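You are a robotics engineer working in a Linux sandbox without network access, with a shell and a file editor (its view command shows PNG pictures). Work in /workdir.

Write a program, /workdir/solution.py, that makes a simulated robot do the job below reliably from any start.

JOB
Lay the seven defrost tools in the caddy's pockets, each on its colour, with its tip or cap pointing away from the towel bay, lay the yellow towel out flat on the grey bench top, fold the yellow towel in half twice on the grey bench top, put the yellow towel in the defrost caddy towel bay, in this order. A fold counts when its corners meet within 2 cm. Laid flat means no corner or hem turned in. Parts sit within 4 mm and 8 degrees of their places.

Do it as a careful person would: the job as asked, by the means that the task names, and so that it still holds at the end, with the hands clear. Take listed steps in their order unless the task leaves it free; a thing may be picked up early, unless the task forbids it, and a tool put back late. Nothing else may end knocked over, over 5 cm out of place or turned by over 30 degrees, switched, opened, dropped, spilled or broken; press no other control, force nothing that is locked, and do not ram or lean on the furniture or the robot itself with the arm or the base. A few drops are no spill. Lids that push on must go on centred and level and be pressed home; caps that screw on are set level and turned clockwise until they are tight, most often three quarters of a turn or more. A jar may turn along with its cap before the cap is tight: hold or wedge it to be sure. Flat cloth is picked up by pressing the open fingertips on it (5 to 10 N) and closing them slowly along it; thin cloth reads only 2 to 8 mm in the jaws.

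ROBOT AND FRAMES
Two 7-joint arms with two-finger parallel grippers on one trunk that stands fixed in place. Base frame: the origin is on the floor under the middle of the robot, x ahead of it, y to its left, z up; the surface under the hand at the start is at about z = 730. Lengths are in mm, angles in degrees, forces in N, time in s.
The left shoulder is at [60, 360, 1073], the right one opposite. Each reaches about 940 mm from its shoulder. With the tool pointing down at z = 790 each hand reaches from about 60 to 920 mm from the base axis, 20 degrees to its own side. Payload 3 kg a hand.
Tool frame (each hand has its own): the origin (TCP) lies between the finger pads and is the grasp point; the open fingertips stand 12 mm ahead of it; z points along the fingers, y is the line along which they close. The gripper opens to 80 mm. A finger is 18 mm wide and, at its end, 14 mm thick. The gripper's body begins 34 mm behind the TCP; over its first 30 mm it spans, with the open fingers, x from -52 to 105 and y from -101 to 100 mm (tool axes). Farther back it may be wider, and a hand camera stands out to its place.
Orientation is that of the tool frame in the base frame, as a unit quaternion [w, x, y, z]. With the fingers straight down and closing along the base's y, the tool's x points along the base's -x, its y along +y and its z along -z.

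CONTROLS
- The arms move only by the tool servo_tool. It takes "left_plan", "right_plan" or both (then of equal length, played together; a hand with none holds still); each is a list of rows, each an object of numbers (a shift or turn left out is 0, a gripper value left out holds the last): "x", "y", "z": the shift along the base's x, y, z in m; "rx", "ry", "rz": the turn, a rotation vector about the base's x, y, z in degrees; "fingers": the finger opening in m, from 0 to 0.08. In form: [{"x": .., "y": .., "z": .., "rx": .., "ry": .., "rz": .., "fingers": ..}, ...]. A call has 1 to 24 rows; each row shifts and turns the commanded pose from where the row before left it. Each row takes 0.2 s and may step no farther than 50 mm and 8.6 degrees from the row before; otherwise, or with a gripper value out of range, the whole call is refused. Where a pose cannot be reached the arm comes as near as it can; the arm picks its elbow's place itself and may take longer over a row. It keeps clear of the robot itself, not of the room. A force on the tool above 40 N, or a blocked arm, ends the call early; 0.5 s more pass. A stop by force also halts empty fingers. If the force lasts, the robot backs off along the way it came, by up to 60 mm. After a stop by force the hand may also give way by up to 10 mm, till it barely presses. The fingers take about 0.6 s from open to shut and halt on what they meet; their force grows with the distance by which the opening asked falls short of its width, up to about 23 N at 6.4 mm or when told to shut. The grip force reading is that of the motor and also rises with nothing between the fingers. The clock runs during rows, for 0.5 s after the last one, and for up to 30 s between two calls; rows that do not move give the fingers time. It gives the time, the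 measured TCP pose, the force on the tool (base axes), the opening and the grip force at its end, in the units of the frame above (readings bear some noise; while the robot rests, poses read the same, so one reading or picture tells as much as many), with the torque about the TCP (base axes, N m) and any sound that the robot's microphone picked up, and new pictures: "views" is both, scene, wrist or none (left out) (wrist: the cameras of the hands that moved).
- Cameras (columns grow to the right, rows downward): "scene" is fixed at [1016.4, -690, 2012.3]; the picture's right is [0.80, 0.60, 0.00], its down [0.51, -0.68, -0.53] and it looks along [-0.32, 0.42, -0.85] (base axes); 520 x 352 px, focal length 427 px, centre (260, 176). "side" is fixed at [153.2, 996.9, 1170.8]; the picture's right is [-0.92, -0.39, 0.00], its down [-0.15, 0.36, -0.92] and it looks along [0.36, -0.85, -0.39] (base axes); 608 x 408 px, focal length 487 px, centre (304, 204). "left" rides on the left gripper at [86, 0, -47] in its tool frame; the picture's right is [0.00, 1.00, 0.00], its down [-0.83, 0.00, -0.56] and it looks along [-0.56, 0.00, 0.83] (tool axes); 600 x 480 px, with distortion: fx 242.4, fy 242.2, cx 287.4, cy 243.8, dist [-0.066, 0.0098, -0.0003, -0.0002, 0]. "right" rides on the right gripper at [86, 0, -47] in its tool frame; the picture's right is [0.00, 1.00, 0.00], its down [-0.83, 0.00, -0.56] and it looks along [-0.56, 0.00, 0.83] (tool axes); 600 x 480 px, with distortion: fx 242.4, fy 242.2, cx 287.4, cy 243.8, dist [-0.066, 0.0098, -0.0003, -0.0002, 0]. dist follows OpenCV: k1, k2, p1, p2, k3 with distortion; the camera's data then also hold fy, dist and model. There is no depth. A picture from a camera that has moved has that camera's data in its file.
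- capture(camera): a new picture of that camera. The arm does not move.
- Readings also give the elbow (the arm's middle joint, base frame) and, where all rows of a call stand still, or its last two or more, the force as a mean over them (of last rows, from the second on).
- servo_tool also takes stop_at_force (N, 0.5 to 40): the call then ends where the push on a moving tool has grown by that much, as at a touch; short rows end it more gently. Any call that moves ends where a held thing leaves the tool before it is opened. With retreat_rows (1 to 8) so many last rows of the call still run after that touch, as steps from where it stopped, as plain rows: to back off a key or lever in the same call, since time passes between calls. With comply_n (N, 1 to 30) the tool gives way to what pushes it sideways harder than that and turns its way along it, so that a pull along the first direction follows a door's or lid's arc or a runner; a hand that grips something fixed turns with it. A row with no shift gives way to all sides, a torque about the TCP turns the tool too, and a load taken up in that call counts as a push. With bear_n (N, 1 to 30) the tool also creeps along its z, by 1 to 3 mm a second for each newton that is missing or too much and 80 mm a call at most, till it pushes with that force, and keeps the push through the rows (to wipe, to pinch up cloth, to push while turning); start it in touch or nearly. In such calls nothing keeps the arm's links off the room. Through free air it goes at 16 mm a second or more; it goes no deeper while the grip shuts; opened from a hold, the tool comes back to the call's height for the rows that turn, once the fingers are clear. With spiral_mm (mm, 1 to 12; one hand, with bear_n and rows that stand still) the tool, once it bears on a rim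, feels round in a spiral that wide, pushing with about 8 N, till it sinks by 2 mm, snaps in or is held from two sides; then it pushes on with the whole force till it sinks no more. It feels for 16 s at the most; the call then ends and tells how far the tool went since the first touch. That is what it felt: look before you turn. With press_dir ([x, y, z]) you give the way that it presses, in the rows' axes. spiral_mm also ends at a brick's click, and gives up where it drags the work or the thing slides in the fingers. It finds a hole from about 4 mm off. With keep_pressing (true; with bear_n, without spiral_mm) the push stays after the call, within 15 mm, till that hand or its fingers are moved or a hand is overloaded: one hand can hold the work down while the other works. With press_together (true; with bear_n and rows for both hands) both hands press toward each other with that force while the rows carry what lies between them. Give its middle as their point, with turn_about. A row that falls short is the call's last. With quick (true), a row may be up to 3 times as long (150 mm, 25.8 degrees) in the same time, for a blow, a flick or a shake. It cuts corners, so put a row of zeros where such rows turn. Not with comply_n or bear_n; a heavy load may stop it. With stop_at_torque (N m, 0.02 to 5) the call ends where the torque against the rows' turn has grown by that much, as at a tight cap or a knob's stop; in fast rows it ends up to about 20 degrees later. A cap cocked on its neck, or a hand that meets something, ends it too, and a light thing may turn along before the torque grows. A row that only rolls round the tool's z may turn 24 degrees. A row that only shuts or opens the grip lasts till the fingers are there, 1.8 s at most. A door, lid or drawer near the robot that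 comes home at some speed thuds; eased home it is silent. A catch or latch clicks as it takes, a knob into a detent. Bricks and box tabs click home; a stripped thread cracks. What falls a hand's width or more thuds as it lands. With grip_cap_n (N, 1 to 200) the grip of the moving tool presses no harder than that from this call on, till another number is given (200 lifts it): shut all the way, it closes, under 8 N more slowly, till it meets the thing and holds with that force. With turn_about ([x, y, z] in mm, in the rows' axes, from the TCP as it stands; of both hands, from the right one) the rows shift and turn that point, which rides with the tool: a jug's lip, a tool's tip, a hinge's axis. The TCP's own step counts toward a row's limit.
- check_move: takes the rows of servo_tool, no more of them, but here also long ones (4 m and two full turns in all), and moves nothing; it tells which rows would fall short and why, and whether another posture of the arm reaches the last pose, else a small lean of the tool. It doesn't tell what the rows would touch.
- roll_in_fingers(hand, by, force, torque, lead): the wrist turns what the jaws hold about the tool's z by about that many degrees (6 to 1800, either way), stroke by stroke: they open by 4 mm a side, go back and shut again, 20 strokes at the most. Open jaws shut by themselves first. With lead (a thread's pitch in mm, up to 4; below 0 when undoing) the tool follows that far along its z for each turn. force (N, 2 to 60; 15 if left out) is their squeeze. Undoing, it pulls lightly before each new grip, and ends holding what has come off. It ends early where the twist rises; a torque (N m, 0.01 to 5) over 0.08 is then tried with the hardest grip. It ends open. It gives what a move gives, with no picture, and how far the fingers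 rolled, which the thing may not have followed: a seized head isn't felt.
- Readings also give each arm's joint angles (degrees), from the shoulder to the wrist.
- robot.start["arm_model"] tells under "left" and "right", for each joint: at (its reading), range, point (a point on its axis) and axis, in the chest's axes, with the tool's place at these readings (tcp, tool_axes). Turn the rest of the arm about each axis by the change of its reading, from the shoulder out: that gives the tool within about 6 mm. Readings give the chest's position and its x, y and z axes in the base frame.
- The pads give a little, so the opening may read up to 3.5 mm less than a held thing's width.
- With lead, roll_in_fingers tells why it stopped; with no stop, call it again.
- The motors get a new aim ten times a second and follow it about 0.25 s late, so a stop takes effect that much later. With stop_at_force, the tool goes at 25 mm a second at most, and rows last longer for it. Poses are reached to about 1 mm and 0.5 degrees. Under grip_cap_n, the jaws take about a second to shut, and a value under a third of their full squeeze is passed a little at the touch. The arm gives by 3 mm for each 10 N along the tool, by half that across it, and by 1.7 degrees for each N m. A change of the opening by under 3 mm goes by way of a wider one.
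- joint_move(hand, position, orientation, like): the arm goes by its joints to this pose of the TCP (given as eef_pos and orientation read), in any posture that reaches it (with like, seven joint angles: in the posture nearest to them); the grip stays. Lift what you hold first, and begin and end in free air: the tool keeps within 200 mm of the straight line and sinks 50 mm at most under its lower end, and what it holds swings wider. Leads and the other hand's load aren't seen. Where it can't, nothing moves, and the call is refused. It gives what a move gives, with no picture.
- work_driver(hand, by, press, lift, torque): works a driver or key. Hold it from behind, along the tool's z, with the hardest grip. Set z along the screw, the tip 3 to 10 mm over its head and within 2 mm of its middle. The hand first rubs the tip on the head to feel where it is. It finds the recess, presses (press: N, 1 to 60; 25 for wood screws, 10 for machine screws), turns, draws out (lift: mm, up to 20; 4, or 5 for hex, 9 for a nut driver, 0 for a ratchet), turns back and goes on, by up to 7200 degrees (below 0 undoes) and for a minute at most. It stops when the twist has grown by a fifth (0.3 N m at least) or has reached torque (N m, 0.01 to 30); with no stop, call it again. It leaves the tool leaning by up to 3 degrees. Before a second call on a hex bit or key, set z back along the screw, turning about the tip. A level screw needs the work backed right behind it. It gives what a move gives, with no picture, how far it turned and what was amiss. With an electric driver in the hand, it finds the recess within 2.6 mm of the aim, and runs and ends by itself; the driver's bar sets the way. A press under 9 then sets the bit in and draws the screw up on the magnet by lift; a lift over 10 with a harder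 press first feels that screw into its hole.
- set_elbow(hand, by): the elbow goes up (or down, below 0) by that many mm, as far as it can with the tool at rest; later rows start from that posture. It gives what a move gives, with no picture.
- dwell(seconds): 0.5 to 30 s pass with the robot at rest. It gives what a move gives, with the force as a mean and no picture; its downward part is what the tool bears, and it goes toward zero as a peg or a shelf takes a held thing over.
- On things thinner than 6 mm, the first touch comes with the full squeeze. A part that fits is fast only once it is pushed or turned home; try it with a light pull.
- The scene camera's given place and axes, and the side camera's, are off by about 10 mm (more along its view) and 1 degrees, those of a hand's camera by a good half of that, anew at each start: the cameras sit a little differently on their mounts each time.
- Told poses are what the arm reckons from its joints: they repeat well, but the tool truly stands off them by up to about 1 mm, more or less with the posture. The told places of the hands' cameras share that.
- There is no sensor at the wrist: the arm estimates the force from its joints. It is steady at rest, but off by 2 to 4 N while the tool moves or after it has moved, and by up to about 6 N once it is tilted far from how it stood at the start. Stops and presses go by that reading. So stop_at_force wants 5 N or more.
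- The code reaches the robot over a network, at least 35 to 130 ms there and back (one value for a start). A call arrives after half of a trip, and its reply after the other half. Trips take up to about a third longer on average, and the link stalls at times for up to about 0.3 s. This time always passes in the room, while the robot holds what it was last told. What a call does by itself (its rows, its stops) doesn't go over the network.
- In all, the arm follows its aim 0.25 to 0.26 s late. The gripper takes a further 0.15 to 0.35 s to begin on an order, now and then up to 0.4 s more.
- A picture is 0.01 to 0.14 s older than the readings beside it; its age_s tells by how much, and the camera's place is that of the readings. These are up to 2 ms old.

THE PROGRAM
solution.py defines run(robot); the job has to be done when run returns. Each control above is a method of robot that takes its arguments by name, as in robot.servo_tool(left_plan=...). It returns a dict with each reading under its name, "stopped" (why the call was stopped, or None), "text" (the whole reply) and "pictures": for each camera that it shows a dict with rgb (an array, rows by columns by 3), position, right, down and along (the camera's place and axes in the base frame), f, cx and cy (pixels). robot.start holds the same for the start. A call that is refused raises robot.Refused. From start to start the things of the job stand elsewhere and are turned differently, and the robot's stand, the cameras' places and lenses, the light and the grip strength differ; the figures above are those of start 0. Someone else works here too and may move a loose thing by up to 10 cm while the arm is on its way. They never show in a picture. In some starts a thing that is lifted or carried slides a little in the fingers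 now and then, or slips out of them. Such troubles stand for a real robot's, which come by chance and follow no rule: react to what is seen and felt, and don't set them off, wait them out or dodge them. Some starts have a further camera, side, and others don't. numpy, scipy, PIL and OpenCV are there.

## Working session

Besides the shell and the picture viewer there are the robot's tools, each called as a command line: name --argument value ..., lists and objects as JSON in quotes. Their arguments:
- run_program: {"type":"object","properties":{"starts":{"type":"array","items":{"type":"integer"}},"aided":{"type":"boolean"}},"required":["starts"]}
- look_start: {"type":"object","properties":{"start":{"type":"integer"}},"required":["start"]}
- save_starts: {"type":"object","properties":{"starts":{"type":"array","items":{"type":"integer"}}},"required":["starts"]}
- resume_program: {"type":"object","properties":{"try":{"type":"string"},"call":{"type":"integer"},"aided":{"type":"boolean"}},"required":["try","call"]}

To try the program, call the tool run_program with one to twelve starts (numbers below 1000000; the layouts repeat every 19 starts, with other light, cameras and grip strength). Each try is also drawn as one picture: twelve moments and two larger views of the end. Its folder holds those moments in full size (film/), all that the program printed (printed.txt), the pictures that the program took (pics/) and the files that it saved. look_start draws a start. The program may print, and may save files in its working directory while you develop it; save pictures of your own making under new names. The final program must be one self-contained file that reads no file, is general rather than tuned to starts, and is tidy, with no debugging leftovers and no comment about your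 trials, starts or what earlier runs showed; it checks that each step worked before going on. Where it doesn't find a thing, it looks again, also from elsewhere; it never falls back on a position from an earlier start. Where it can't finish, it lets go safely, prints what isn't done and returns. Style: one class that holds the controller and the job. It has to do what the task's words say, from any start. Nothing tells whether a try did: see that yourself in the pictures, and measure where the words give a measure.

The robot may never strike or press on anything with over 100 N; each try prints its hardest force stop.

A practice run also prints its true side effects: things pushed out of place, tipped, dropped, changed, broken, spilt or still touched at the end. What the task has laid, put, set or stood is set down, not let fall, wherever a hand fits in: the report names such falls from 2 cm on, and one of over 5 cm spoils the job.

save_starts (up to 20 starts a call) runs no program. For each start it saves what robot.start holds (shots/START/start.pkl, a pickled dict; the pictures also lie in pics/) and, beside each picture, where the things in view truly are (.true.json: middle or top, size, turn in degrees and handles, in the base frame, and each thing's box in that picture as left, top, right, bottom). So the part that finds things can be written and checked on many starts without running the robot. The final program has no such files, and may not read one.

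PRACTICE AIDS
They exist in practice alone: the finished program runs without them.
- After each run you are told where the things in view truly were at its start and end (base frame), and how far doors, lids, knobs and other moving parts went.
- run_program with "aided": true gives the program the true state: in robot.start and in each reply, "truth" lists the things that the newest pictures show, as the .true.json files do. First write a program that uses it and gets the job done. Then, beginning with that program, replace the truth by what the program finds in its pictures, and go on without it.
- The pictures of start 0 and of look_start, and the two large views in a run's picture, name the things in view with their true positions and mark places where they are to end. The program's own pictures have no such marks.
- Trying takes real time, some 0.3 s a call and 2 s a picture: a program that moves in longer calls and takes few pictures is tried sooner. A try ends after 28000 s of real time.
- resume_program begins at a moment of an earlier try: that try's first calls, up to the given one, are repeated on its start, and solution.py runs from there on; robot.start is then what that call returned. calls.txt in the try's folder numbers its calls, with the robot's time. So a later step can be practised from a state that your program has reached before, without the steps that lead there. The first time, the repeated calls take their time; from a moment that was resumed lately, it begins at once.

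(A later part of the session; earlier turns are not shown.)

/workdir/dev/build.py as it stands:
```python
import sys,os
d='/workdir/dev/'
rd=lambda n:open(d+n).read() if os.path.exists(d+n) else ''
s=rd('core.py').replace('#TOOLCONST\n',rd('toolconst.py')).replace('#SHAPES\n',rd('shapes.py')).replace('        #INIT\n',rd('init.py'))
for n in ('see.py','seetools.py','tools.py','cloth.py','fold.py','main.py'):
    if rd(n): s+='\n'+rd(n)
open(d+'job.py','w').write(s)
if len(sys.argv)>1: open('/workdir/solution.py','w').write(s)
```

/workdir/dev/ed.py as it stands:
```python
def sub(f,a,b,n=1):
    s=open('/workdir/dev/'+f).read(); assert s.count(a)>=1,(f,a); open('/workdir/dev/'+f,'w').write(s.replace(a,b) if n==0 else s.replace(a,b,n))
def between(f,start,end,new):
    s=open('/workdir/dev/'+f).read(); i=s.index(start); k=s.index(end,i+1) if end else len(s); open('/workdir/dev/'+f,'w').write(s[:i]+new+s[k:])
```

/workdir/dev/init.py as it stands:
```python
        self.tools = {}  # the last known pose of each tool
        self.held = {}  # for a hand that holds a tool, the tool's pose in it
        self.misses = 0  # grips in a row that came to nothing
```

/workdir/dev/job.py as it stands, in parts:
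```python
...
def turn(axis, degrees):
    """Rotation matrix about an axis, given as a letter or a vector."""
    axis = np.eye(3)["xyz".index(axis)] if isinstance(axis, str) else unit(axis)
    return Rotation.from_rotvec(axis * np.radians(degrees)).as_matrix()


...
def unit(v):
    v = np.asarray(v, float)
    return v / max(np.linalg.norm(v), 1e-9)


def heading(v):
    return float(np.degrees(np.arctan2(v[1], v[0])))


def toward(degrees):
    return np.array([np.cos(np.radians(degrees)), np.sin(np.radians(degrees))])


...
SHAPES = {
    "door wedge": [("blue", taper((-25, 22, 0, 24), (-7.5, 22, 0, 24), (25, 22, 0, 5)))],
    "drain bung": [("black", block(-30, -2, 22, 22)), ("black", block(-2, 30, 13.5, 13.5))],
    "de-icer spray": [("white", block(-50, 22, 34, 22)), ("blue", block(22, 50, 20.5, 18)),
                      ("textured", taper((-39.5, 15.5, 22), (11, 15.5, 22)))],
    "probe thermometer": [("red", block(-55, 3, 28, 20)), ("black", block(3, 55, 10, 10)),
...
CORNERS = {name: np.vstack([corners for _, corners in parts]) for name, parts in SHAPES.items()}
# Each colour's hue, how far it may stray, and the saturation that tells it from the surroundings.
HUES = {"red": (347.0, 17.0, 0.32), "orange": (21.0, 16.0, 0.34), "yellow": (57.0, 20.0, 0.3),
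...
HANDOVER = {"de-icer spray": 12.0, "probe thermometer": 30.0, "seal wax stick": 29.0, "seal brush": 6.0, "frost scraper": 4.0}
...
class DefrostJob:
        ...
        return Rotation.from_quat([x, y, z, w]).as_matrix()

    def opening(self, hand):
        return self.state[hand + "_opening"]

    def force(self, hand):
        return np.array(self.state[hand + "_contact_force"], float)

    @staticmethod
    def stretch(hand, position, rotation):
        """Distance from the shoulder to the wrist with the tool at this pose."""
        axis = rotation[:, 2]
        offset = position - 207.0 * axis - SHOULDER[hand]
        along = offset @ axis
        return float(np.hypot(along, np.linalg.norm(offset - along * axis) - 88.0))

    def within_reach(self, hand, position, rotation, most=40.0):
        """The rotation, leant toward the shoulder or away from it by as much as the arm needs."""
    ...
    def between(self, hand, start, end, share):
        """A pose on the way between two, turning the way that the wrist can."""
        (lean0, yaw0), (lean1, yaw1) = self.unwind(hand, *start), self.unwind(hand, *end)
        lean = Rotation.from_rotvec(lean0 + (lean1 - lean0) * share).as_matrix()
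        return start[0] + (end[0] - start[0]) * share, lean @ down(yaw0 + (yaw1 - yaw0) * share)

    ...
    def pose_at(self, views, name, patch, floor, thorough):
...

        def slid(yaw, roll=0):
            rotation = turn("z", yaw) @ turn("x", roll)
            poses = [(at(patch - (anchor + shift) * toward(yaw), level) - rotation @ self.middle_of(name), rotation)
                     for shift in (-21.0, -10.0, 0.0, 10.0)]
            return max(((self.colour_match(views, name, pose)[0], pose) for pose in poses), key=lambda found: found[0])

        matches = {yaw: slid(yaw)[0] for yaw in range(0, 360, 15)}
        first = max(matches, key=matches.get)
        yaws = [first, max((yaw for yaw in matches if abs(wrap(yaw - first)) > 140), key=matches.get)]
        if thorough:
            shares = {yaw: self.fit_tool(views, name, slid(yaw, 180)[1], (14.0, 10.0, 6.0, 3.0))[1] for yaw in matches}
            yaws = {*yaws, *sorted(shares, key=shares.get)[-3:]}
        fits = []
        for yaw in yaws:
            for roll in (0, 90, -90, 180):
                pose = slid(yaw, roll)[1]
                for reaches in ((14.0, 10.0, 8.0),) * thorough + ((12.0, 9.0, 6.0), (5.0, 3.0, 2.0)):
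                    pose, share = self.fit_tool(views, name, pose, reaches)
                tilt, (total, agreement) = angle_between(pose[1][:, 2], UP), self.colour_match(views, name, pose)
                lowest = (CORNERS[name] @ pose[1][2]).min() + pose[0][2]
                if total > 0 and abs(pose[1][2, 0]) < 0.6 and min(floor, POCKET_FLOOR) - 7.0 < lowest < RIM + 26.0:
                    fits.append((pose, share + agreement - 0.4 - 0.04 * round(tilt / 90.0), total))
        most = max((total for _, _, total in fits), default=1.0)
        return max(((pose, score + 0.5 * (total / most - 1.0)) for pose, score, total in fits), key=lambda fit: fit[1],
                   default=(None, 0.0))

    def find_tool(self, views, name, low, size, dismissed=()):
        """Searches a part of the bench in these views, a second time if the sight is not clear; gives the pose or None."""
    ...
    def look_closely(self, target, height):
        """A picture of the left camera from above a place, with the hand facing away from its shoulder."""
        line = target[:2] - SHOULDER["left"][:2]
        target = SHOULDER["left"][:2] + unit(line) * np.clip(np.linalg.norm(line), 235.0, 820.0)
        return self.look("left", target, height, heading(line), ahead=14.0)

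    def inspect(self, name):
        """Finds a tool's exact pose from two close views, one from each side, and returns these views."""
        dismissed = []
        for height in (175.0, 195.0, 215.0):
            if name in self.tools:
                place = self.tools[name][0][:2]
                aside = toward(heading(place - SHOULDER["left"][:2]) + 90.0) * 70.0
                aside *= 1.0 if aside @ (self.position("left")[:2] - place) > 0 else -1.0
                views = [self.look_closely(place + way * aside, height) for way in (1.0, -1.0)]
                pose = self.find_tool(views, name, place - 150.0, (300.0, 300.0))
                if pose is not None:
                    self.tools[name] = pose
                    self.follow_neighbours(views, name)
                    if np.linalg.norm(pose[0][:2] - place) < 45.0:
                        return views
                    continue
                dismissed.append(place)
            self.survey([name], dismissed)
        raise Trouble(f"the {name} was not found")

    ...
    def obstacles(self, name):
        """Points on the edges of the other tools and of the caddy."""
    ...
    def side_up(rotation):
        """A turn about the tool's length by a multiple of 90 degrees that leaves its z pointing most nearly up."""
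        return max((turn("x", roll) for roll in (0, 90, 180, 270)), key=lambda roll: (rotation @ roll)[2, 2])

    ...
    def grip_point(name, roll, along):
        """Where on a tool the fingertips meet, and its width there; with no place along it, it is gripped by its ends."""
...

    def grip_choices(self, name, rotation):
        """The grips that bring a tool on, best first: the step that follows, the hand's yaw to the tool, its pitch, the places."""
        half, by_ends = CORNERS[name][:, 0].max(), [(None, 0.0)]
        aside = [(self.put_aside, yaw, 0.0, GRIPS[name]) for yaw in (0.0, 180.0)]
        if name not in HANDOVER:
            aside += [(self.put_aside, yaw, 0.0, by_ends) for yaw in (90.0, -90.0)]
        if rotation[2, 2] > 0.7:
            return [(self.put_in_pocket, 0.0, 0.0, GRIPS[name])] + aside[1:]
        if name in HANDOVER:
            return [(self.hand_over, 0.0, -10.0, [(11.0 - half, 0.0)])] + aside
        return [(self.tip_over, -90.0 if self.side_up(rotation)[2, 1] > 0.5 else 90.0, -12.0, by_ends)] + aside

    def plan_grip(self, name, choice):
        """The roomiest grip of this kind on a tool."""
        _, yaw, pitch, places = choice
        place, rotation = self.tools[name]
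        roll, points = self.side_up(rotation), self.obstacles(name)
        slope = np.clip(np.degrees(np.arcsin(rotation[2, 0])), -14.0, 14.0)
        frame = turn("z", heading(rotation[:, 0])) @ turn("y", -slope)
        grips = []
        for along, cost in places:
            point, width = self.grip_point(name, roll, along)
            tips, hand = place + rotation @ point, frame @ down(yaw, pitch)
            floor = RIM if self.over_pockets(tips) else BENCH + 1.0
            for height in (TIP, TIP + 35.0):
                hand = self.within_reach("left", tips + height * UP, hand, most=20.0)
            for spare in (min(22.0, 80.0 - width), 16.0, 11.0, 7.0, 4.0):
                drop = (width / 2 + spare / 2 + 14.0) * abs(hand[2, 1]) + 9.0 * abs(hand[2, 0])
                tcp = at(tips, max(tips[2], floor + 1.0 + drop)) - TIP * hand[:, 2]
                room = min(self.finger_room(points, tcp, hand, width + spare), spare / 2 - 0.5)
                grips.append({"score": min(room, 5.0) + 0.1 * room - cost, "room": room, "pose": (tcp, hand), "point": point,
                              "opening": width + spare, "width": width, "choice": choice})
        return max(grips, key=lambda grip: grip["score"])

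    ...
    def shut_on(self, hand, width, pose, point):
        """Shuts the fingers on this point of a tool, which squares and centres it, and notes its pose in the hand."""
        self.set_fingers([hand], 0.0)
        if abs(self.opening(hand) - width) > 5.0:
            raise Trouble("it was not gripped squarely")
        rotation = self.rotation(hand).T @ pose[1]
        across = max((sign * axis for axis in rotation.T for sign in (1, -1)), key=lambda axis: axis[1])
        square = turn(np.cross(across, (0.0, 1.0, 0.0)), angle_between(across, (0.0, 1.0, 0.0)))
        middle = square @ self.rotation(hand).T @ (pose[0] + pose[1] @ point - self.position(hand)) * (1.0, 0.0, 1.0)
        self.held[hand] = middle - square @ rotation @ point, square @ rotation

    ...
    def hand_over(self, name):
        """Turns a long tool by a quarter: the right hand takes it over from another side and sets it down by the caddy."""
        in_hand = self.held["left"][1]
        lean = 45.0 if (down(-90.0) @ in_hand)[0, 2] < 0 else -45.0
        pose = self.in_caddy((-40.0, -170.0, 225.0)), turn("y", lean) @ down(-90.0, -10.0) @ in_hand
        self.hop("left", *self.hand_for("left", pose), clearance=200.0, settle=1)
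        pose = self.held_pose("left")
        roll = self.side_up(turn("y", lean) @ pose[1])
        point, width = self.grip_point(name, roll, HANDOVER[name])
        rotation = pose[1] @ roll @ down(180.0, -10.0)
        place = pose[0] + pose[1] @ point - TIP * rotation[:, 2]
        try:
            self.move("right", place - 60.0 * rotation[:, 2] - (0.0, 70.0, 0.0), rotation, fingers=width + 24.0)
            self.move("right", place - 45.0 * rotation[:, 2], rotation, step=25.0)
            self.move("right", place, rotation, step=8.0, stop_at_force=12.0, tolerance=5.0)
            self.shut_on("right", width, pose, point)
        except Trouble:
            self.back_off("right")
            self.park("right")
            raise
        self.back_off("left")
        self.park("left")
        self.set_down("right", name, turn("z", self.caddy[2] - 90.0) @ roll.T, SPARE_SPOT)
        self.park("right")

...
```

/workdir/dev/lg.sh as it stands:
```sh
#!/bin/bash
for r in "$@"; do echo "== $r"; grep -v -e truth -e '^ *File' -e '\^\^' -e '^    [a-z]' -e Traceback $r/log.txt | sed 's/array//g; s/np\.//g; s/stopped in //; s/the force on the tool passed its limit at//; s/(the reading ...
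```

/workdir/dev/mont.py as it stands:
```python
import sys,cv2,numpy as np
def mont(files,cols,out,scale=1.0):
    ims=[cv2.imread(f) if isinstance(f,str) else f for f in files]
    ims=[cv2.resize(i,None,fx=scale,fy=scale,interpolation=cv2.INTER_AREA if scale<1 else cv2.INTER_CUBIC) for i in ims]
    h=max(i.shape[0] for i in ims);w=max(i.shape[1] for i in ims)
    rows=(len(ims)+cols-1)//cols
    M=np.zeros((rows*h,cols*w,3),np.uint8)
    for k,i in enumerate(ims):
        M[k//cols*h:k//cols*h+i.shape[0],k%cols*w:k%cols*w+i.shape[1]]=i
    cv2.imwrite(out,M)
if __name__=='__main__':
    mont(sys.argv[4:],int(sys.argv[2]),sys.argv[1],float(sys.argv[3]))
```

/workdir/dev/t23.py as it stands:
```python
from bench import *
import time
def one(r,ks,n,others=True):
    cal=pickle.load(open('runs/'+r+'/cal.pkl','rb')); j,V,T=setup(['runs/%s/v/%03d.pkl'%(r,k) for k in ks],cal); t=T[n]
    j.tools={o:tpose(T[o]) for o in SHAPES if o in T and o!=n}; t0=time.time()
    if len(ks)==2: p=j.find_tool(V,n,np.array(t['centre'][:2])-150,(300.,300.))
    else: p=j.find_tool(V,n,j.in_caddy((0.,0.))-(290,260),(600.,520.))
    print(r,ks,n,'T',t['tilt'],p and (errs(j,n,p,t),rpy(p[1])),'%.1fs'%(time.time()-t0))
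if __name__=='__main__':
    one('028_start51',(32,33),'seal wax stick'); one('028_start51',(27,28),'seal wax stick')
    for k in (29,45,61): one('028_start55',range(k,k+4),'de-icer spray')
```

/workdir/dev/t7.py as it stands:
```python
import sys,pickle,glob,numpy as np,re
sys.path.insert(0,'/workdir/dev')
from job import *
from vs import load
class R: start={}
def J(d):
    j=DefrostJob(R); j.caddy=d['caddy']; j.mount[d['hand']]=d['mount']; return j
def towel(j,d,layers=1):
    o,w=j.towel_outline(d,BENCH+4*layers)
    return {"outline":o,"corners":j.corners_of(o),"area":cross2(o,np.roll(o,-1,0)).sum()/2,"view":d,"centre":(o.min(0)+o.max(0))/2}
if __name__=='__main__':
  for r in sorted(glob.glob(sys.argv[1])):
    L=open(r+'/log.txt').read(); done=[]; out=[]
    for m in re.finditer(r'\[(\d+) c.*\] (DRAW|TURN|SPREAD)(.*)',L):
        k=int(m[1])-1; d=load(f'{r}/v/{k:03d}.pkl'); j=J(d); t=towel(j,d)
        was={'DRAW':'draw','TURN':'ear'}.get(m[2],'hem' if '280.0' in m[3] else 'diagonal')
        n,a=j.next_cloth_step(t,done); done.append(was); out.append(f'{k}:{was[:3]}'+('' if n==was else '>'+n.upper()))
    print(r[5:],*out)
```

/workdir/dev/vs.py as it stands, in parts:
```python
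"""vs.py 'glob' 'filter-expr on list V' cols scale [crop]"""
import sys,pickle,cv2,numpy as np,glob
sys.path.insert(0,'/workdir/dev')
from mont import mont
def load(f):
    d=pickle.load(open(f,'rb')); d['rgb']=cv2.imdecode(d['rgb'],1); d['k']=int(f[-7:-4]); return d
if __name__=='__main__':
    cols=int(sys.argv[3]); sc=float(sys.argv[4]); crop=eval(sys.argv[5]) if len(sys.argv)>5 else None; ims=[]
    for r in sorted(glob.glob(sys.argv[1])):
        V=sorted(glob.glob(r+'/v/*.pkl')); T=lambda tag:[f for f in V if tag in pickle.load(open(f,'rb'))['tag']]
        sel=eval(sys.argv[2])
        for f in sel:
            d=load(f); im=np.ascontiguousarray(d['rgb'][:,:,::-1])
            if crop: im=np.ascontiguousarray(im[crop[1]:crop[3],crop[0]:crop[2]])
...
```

```bash
cd /workdir/dev; python3 - <<'E'
from ed import *
sub('seetools.py','''        def slid(yaw, roll=0):
            rotation = turn("z", yaw) @ turn("x", roll)
''','''        def slid(yaw, roll=0, pitch=0):
            rotation = turn("z", yaw) @ turn("y", pitch) @ turn("x", roll)
''')
sub('seetools.py','''            for roll in (0, 90, -90, 180):
                pose = slid(yaw, roll)[1]
''','''            for rest in ((0, 0), (90, 0), (-90, 0), (180, UPTURNED_PITCH.get(name, 0))):
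                pose = slid(yaw, *rest)[1]
''')
sub('seetools.py','''                    fits.append((pose, share + agreement - 0.4 - 0.04 * round(tilt / 90.0), total))
''','''                    as_before = name in self.tools and np.trace(pose[1].T @ self.tools[name][1]) > 2.6
                    fits.append((pose, share + agreement - 0.4 - 0.03 * round(tilt / 90.0) + 0.03 * as_before, total))
''')
sub('seetools.py','abs(pose[1][2, 0]) < 0.6','abs(pose[1][2, 0]) < 0.68')
sub('shapes.py','# Each colour\'s hue','UPTURNED_PITCH = {"door wedge": -30, "seal brush": 8}  # how a tool slopes when it rests upside down\n# Each colour\'s hue')
sub('tools.py','''                pose = self.find_tool(views, name, place - 150.0, (300.0, 300.0))
                if pose is not None:
                    self.tools[name] = pose
''','''                pose = self.find_tool(views, name, place - 150.0, (300.0, 300.0))
                if pose is not None and pose[1][2, 2] < 0.7:
                    aside = toward(heading(pose[1][:, 0]) + 90.0) * 95.0
                    views += [self.look_closely(pose[0][:2] + way * aside, height) for way in (1.0, -1.0)]
                    pose = self.find_tool(views, name, place - 150.0, (300.0, 300.0))
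                if pose is not None:
                    self.tools[name] = pose
''')
sub('tools.py','''"""Finds a tool's exact pose from two close views, one from each side, and returns these views."""''','''"""Finds a tool's exact pose from close views, with two more of its flanks if it is not upright; returns the views."""''')
between('tools.py','    @staticmethod\n    def grip_point','    def grip_choices','''    def grip_point(self, name, rotation, along):
        """Where on a tool the fingertips meet, and its width there; with no place along it, it is gripped by its ends."""
        roll = self.side_up(rotation)
        if along is None:
            across = (np.array([0.0, 0.0, 7.0]) @ roll)[1]
            return (roll @ (0.0, across, (CORNERS[name] @ roll)[:, 2].min() + 5.0),
                    np.ptp((CORNERS[name] @ rotation.T)[:, :2] @ unit(rotation[:2, 0])))
        part = next(corners for _, corners in SHAPES[name] if corners[:, 0].min() <= along <= corners[:, 0].max()) @ roll
        low, high = part.min(0), part.max(0)
        return roll @ (along, (low[1] + high[1]) / 2, low[2] + 5.0), high[1] - low[1]

''')
sub('tools.py','''        roll, points = self.side_up(rotation), self.obstacles(name)
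        slope = np.clip(np.degrees(np.arcsin(rotation[2, 0])), -14.0, 14.0)
        frame = turn("z", heading(rotation[:, 0])) @ turn("y", -slope)
        grips = []
''','''        slope = np.clip(np.degrees(np.arcsin(rotation[2, 0])), -14.0, 14.0) * (places[0][0] is not None)
        frame = turn("z", heading(rotation[:, 0])) @ turn("y", -slope)
        points, grips = self.obstacles(name), []
''')
sub('tools.py','self.grip_point(name, roll, along)','self.grip_point(name, rotation, along)')
sub('tools.py','self.grip_point(name, roll, HANDOVER[name])','self.grip_point(name, roll.T, HANDOVER[name])')
sub('tools.py','if abs(self.opening(hand) - width) > 5.0:','if not -7.0 < self.opening(hand) - width < 5.0:')
E
cd ..; python3 dev/build.py; cat > dev/t25.py <<'E'
from t23 import *
import job
for pit in (-30,30):
    job.UPTURNED_PITCH['door wedge']=pit; one('030_start56',(13,14),'door wedge')
E
cp runs/028_start56/cal.pkl runs/030_start56/cal.pkl; python3 dev/t25.py
```

```text
030_start56 (13, 14) door wedge T 150 (array([   0.6,   -1.4,    4.9,    0. , -144.8]), array([-99.8,  -2.6,   4.5])) 0.2s
030_start56 (13, 14) door wedge T 150 (array([ 1.2,  0.2,  0.8,  0. , -0.3]), array([ -97.1,   30.1, -175.6])) 0.2s
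```

```bash
cd /workdir; sed -i 's/{"door wedge": -30, "seal brush": 8}/{"door wedge": 30, "seal brush": -8}/' dev/shapes.py; python3 dev/build.py; ls -d runs/01[89]* runs/02[0-6]_start18; for r in runs/02[0-3]_start18; do W=200 dev/lg.sh $r | tail -8; done; python3 dev/vs.py 'runs/02[0-3]_start18' "V[:1]+V[-2:]" 3 0.8
```

```text
runs/018_start18
runs/019_start18
runs/020_start18
runs/021_start18
runs/022_start18
runs/023_start18
runs/025_start18
runs/026_start18
VARIANT {'roll': 7.0, 'a': 22.0, 'w': 56.0, 'keep': 1.0, 'steps': 8, 'b': 20.0}
[1 c2 t0 r3] towel area 0.50 [411.2 151.3] fault 8 [([498, -411], 82, 'S'), ([649, -402], 79, 'S'), ([640, -1], 91, 'S'), ([490, 3], 80, 'S')]
[1 c6 t293 r15] pressed [(([ 573.8, -385.2, 747.3]), ([-2.8, 0.2, 9.9]), [-0.34, -0.03, -0.08])]
[1 c7 t296 r29] shut [(([ 574. , -358.5, 746.6]), ([ 0.6, -3.3, 10.7]), 10.2)]
[2 c10 t0 r39] pinched2 [[629, -381, 768], [637, -13, 752], [636, -10, 736], [617, -395, 746]] [([572.0, -357.0, 756.0], 8.8)]
[3 c13 t0 r63] top2 [[634, -167, 910], [637, -28, 752], [636, -25, 736], [607, -206, 881]] [([568.0, -165.0, 898.0], 8.8)]
[3 c18 t0 r98] let2 [[632, 30, 733], [643, -16, 742], [637, -14, 733], [632, 22, 744]] [([565.0, 1.0, 886.0], 60.0)]
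[4 c20 t0 r102] towel area 0.26 [218. 156.2] fault 16 [([488, -177], 89, 'S'), ([647, -189], 84, 'S'), ([633, 26], 95, 'S'), ([492, 33], 78, 'S')]
== runs/021_start18
VARIANT {'roll': 12.0, 'a': 22.0, 'w': 56.0}
[1 c2 t0 r4] towel area 0.50 [411.2 151.3] fault 8 [([498, -411], 82, 'S'), ([649, -402], 79, 'S'), ([640, -1], 91, 'S'), ([490, 3], 80, 'S')]
[1 c6 t293 r14] pressed [(([ 573.6, -386.9, 750.3]), ([-3.5, -1.7, 12.6]), [-0.53, 0.09, -0.08])]
[1 c7 t296 r28] shut [(([ 574.7, -386.9, 748.5]), ([ 1.9, -0.9, 11.2]), 7.8)]
[2 c10 t0 r41] pinched2 [[639, -394, 751], [637, -10, 752], [636, -7, 736], [634, -401, 742]] [([574.0, -386.0, 758.0], 4.0)]
 elbow right [-40.1, -487.1, 1357.0] [-34.1, -411.0, 1381.9]
[1 c9 t326 r41] pressed [(([ 567.7, -100.8, 755.5]), ([-0.1, 1. , 12. ]), [0.26, 0.41, 0.35])]
[1 c10 t330 r63] shut [(([ 568.9, -101.1, 756.1]), ([ 2.1, -1.3, 10.2]), 16.0)]
[2 c13 t0 r75] pinched [[632, -5, 740], [634, -39, 740], [630, -34, 733], [633, -15, 750]] [([567.0, -100.0, 763.0], 15.8)]
[4 c18 t0 r116] lift [[606, -3, 747], [598, -33, 736], [592, -28, 733], [616, -14, 757]] [([567.0, -100.0, 808.0], 15.5)]
[5 c21 t0 r131] lift2 [[611, -5, 811], [602, -37, 800], [599, -38, 793], [619, -16, 822]] [([567.0, -100.0, 873.0], 15.5)]
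[6 c24 t0 r154] down [[621, -7, 742], [604, -32, 738], [602, -34, 733], [631, -16, 755]] [([567.0, -101.0, 764.0], 15.5)]
[8 c29 t0 r179] let [[627, -2, 737], [616, -29, 737], [614, -32, 732], [638, -7, 757]] [([567.0, -100.0, 881.0], 70.2)]
 elbow right [-41.1, -488.1, 1356.0] [-34.1, -411.0, 1381.9]
[1 c9 t326 r41] pressed [(([ 568.3, -100.6, 753.7]), ([-3.6, 2.6, 24.9]), [0.27, 0.34, 0.24])]
[1 c10 t328 r58] shut [(([ 570.2, -101.8, 754. ]), ([ 2.9, -0.3, 23.9]), 16.5)]
[2 c13 t0 r70] pinched [[634, -5, 739], [636, -39, 740], [632, -33, 733], [634, -15, 751]] [([568.0, -100.0, 757.0], 16.0)]
[4 c18 t0 r121] lift [[610, -3, 740], [610, -35, 736], [605, -30, 733], [617, -12, 749]] [([566.0, -99.0, 798.0], 15.8)]
[5 c21 t0 r138] lift2 [[604, -4, 804], [600, -36, 793], [598, -35, 787], [615, -14, 814]] [([568.0, -100.0, 867.0], 15.8)]
[6 c24 t0 r159] down [[620, 0, 735], [626, -31, 738], [622, -33, 733], [627, -8, 749]] [([571.0, -101.0, 762.0], 15.5)]
[8 c29 t0 r186] let [[621, 1, 733], [628, -29, 738], [622, -33, 733], [628, -5, 746]] [([567.0, -99.0, 875.0], 60.0)]
```

View /workdir/dev/m1.png

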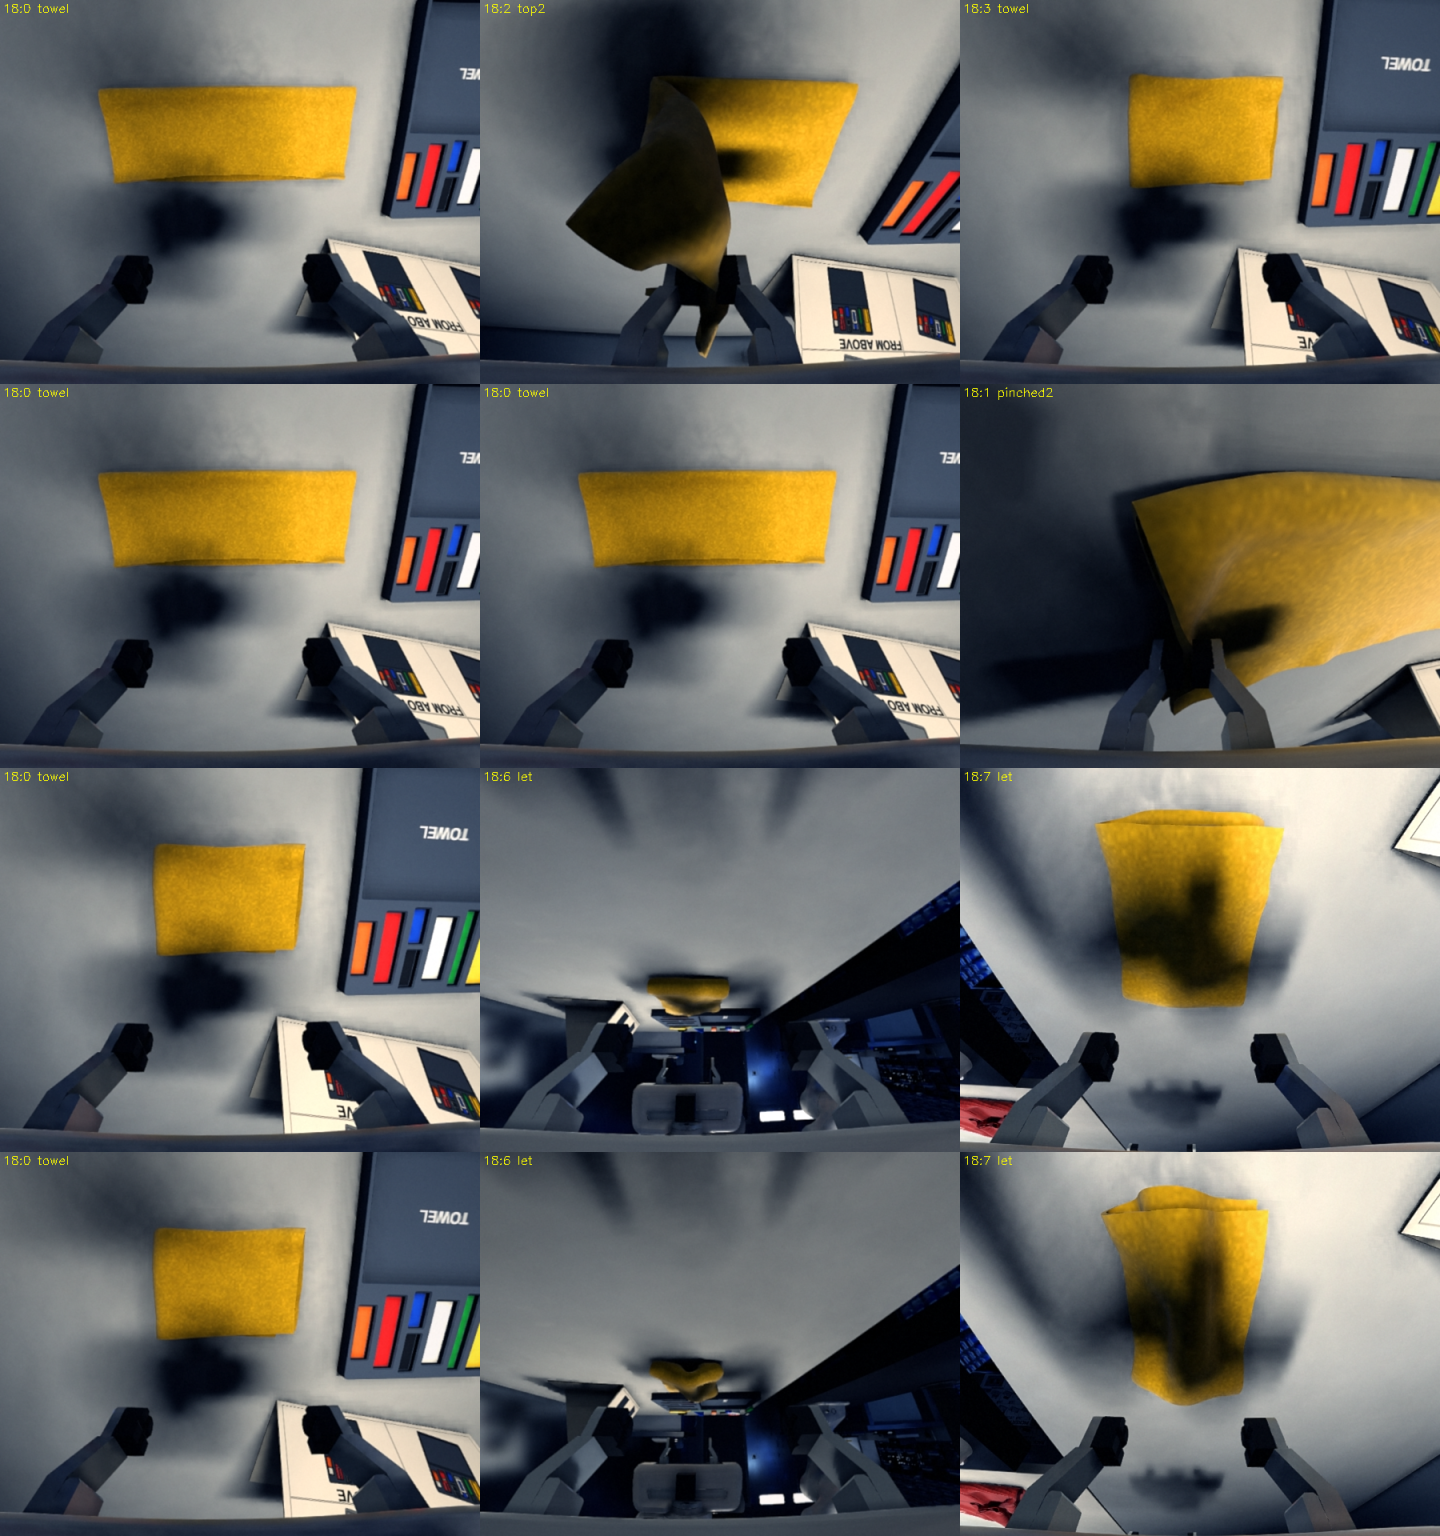

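```bash
cd /workdir; for r in runs/02[56]_start18; do W=200 dev/lg.sh $r | tail -9; done; grep -h -A1 -e 'ONCE' -e FOLDED -e 'BAY' runs/017_*/log.txt runs/024_*/log.txt | cut -c1-150 | head -5;  for r in runs/024_*; do echo $r; grep -B1 -e 'ONCE' -e FOLDED $r/log.txt | grep truth; done; python3 dev/vs.py 'runs/02[56]_start18' "V[:1]+V[-2:]" 3 0.8
```

```text
== runs/025_start18
VARIANT {}
[1 c2 t0 r3] towel area 0.26 [215. 154.6] fault 12 [([492, -198], 94, 'S'), ([648, -206], 86, 'S'), ([635, 3], 104, ''), ([491, 4], 88, 'S')]
[1 c3 t0 r4] before [[633, 5, 734], [643, -27, 739], [637, -25, 733], [636, -3, 751]] [10, 32, 18] [ 421. 438. 1040.] 49.8
 elbow right [-40.1, -488.1, 1356.0] [-34.1, -413.0, 1380.9]
[1 c12 t330 r58] pinch [] [('left', ([ 538.9, -101.1, 756.7]), -88, 14.5, 29.6)]
[1 c14 t0 r85] hang [[535, 311, 818], [542, 286, 814], [536, 291, 808], [554, 305, 828]] [19, 25, 20] [534. 221. 922.] 14.0
[2 c19 t0 r131] down [[520, 321, 739], [529, 290, 745], [538, 292, 741], [523, 310, 756]] [18, 31, 17] [434. 220. 766.] 13.5
[2 c22 t0 r145] let [[522, 327, 737], [531, 293, 743], [538, 292, 738], [526, 320, 752]] [16, 35, 15] [434. 221. 884.] 70.5
== runs/026_start18
VARIANT {'axis': 'y', 'off': 55.0, 'hang': 160.0}
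[1 c2 t0 r3] towel area 0.26 [215. 154.6] fault 12 [([492, -198], 94, 'S'), ([648, -206], 87, 'S'), ([635, 3], 104, ''), ([491, 4], 88, 'S')]
[1 c3 t0 r3] before [[633, 5, 734], [643, -27, 739], [637, -25, 733], [636, -3, 751]] [10, 32, 18] [ 421. 438. 1040.] 49.8
 elbow right [-42.1, -489.1, 1355.0] [-35.0, -411.1, 1381.0]
[1 c13 t331 r68] pinch [] [('left', ([ 569.4, -155.1, 757.4]), 2, 16.0, 34.3)]
[1 c16 t0 r102] hang [[493, 339, 812], [498, 330, 832], [494, 320, 825], [505, 356, 833]] [12, 36, 21] [463. 317. 976.] 15.8
[2 c20 t0 r129] down [[498, 316, 737], [511, 285, 742], [502, 287, 737], [511, 305, 754]] [13, 31, 17] [466. 165. 766.] 15.5
[2 c23 t0 r146] let [[497, 317, 737], [511, 285, 742], [502, 287, 737], [511, 311, 751]] [14, 32, 14] [465. 166. 883.] 69.8
[19 c137 t0 r1037] FOLDED
[19 c144 t296 r1076]   pinch [] [('right', array([ 571.1, -287.4,  767.4]), -2, 1.3, 43.0)]
--
    t=j.fold_lengthwise(t); t=j.fold_across(t); j.say('FOLDED'); j.put_in_bay(t); j.find_towel(j.in_caddy((-72,0)),330.,4)
                                                                 ~~~~~~~~~~~~^^^
runs/024_start0
      truth ([[625, -446, 747], [621, -65, 751], [628, -58, 733], [626, -454, 733]], 0.52)
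      truth ([[632, -75, 751], [627, -80, 743], [628, -73, 733], [631, -83, 759]], 0.26)
runs/024_start10
runs/024_start11
runs/024_start13
runs/024_start16
      truth ([[664, -439, 742], [655, -61, 755], [657, -48, 740], [669, -444, 733]], 0.51)
      truth ([[671, -61, 749], [662, -70, 741], [656, -59, 735], [677, -70, 754]], 0.28)
runs/024_start17
      truth ([[664, -114, 746], [661, -501, 745], [660, -503, 734], [661, -108, 736]], 0.5)
runs/024_start2
      truth ([[623, -59, 733], [640, -453, 733], [653, -445, 733], [626, -60, 751]], 0.51)
      truth ([[623, -75, 733], [616, -78, 759], [633, -66, 748], [630, -75, 740]], 0.26)
runs/024_start3
runs/024_start5
      truth ([[625, -53, 733], [624, -450, 733], [624, -442, 750], [624, -56, 748]], 0.52)
      truth ([[625, -64, 733], [630, -72, 757], [634, -63, 743], [627, -66, 738]], 0.27)
runs/024_start6
      truth ([[623, -56, 733], [625, -453, 733], [624, -449, 747], [618, -62, 752]], 0.52)
      truth ([[623, -71, 733], [629, -81, 759], [631, -71, 750], [624, -77, 742]], 0.26)
runs/024_start8
runs/024_start9
      truth ([[658, -9, 734], [656, -404, 733], [668, -394, 737], [659, -19, 749]], 0.49)
      truth ([[655, -24, 733], [659, -32, 756], [675, -25, 744], [659, -31, 739]], 0.27)
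```

View /workdir/dev/m1.png

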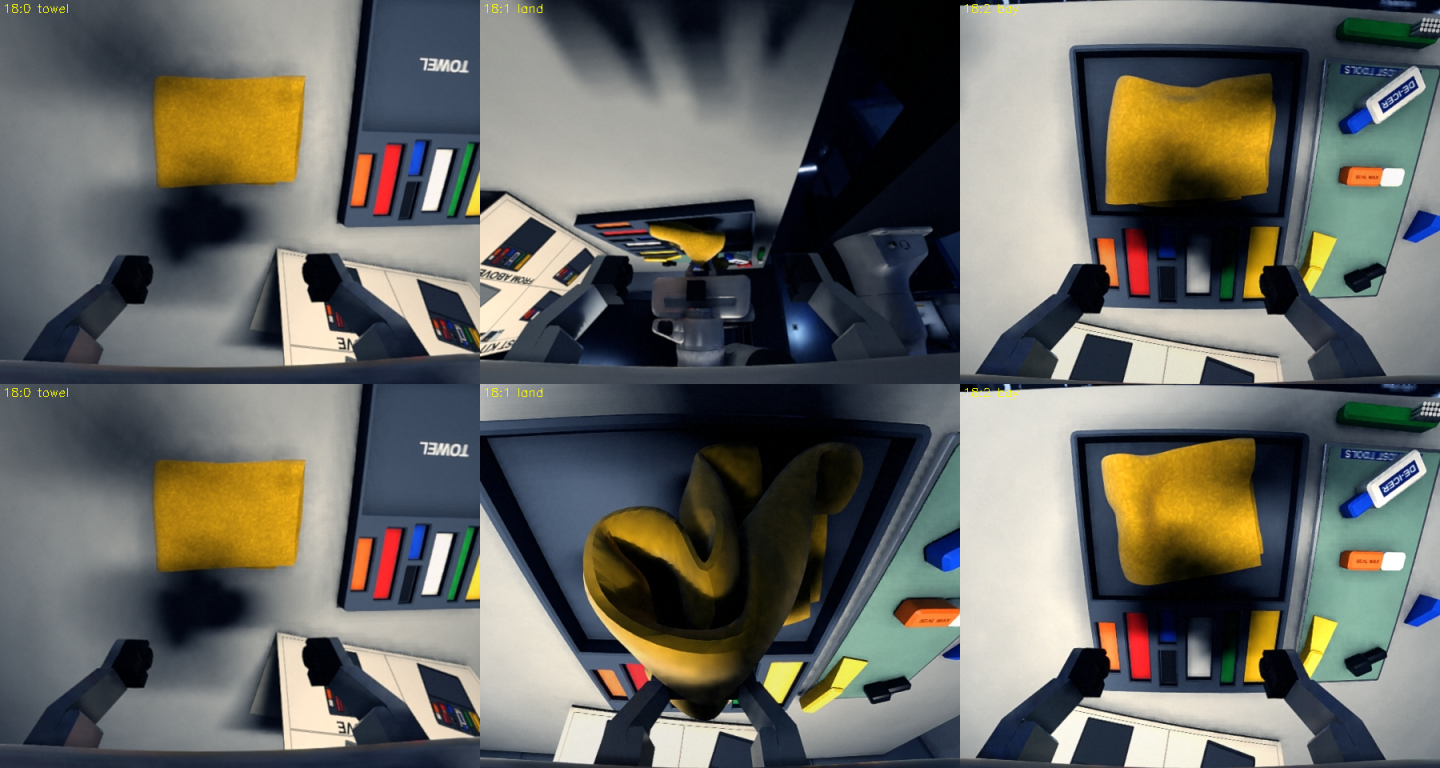

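```bash
cd /workdir; python3 dev/t7.py 'runs/024_*'; python3 dev/vs.py 'runs/024_start1[37]' "T('towel')[:9]" 9 0.36; cp dev/m1.png dev/m2.png; python3 dev/vs.py 'runs/024_start[38]' "T('towel')[:9]" 9 0.36; python3 -c "
import cv2,numpy as np
cv2.imwrite('dev/m1.png',np.vstack([cv2.imread('dev/m2.png'),cv2.imread('dev/m1.png')]))"
```

```text
024_start0 11:dra 12:dra 13:dia 14:ear 15:hem
024_start10 11:dra 12:dra 13:dia 14:dia>EAR 15:dra>EAR 16:dra 17:dia 18:ear 19:hem
024_start11 11:dra 12:dra 13:dia 14:ear 15:dra 16:dra 17:dia 18:ear 19:dra
024_start13 11:dra 12:dra 13:dra 14:dia 15:dia>EAR 16:dra 17:dra>DIAGONAL 18:dra>DIAGONAL 19:dra>DIAGONAL
024_start16 11:dra 12:dra 13:dia 14:ear 15:hem
024_start17 11:dra 12:dra 13:dia 14:dra 15:dia 16:ear 17:hem
024_start2 11:dra 12:dra 13:dra 14:dra 15:dra 16:dia 17:ear 18:hem
024_start3 11:dra 12:dra 13:dra>DIAGONAL 14:dra 15:dia 16:ear 17:dra 18:dia 19:ear
024_start5 11:dra 12:dra 13:dia 14:ear 15:hem
024_start6 11:dra 12:dra 13:dia 14:dia>EAR 15:ear 16:hem 17:hem
024_start8 11:dra 12:dra 13:dia>DRAW 14:dia>EAR 15:dra>EAR 16:dra 17:dra>DIAGONAL 18:dra>DIAGONAL 19:dra>DIAGONAL
024_start9 11:dra 12:dra 13:dra>DIAGONAL 14:dia 15:ear 16:hem 17:hem
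```

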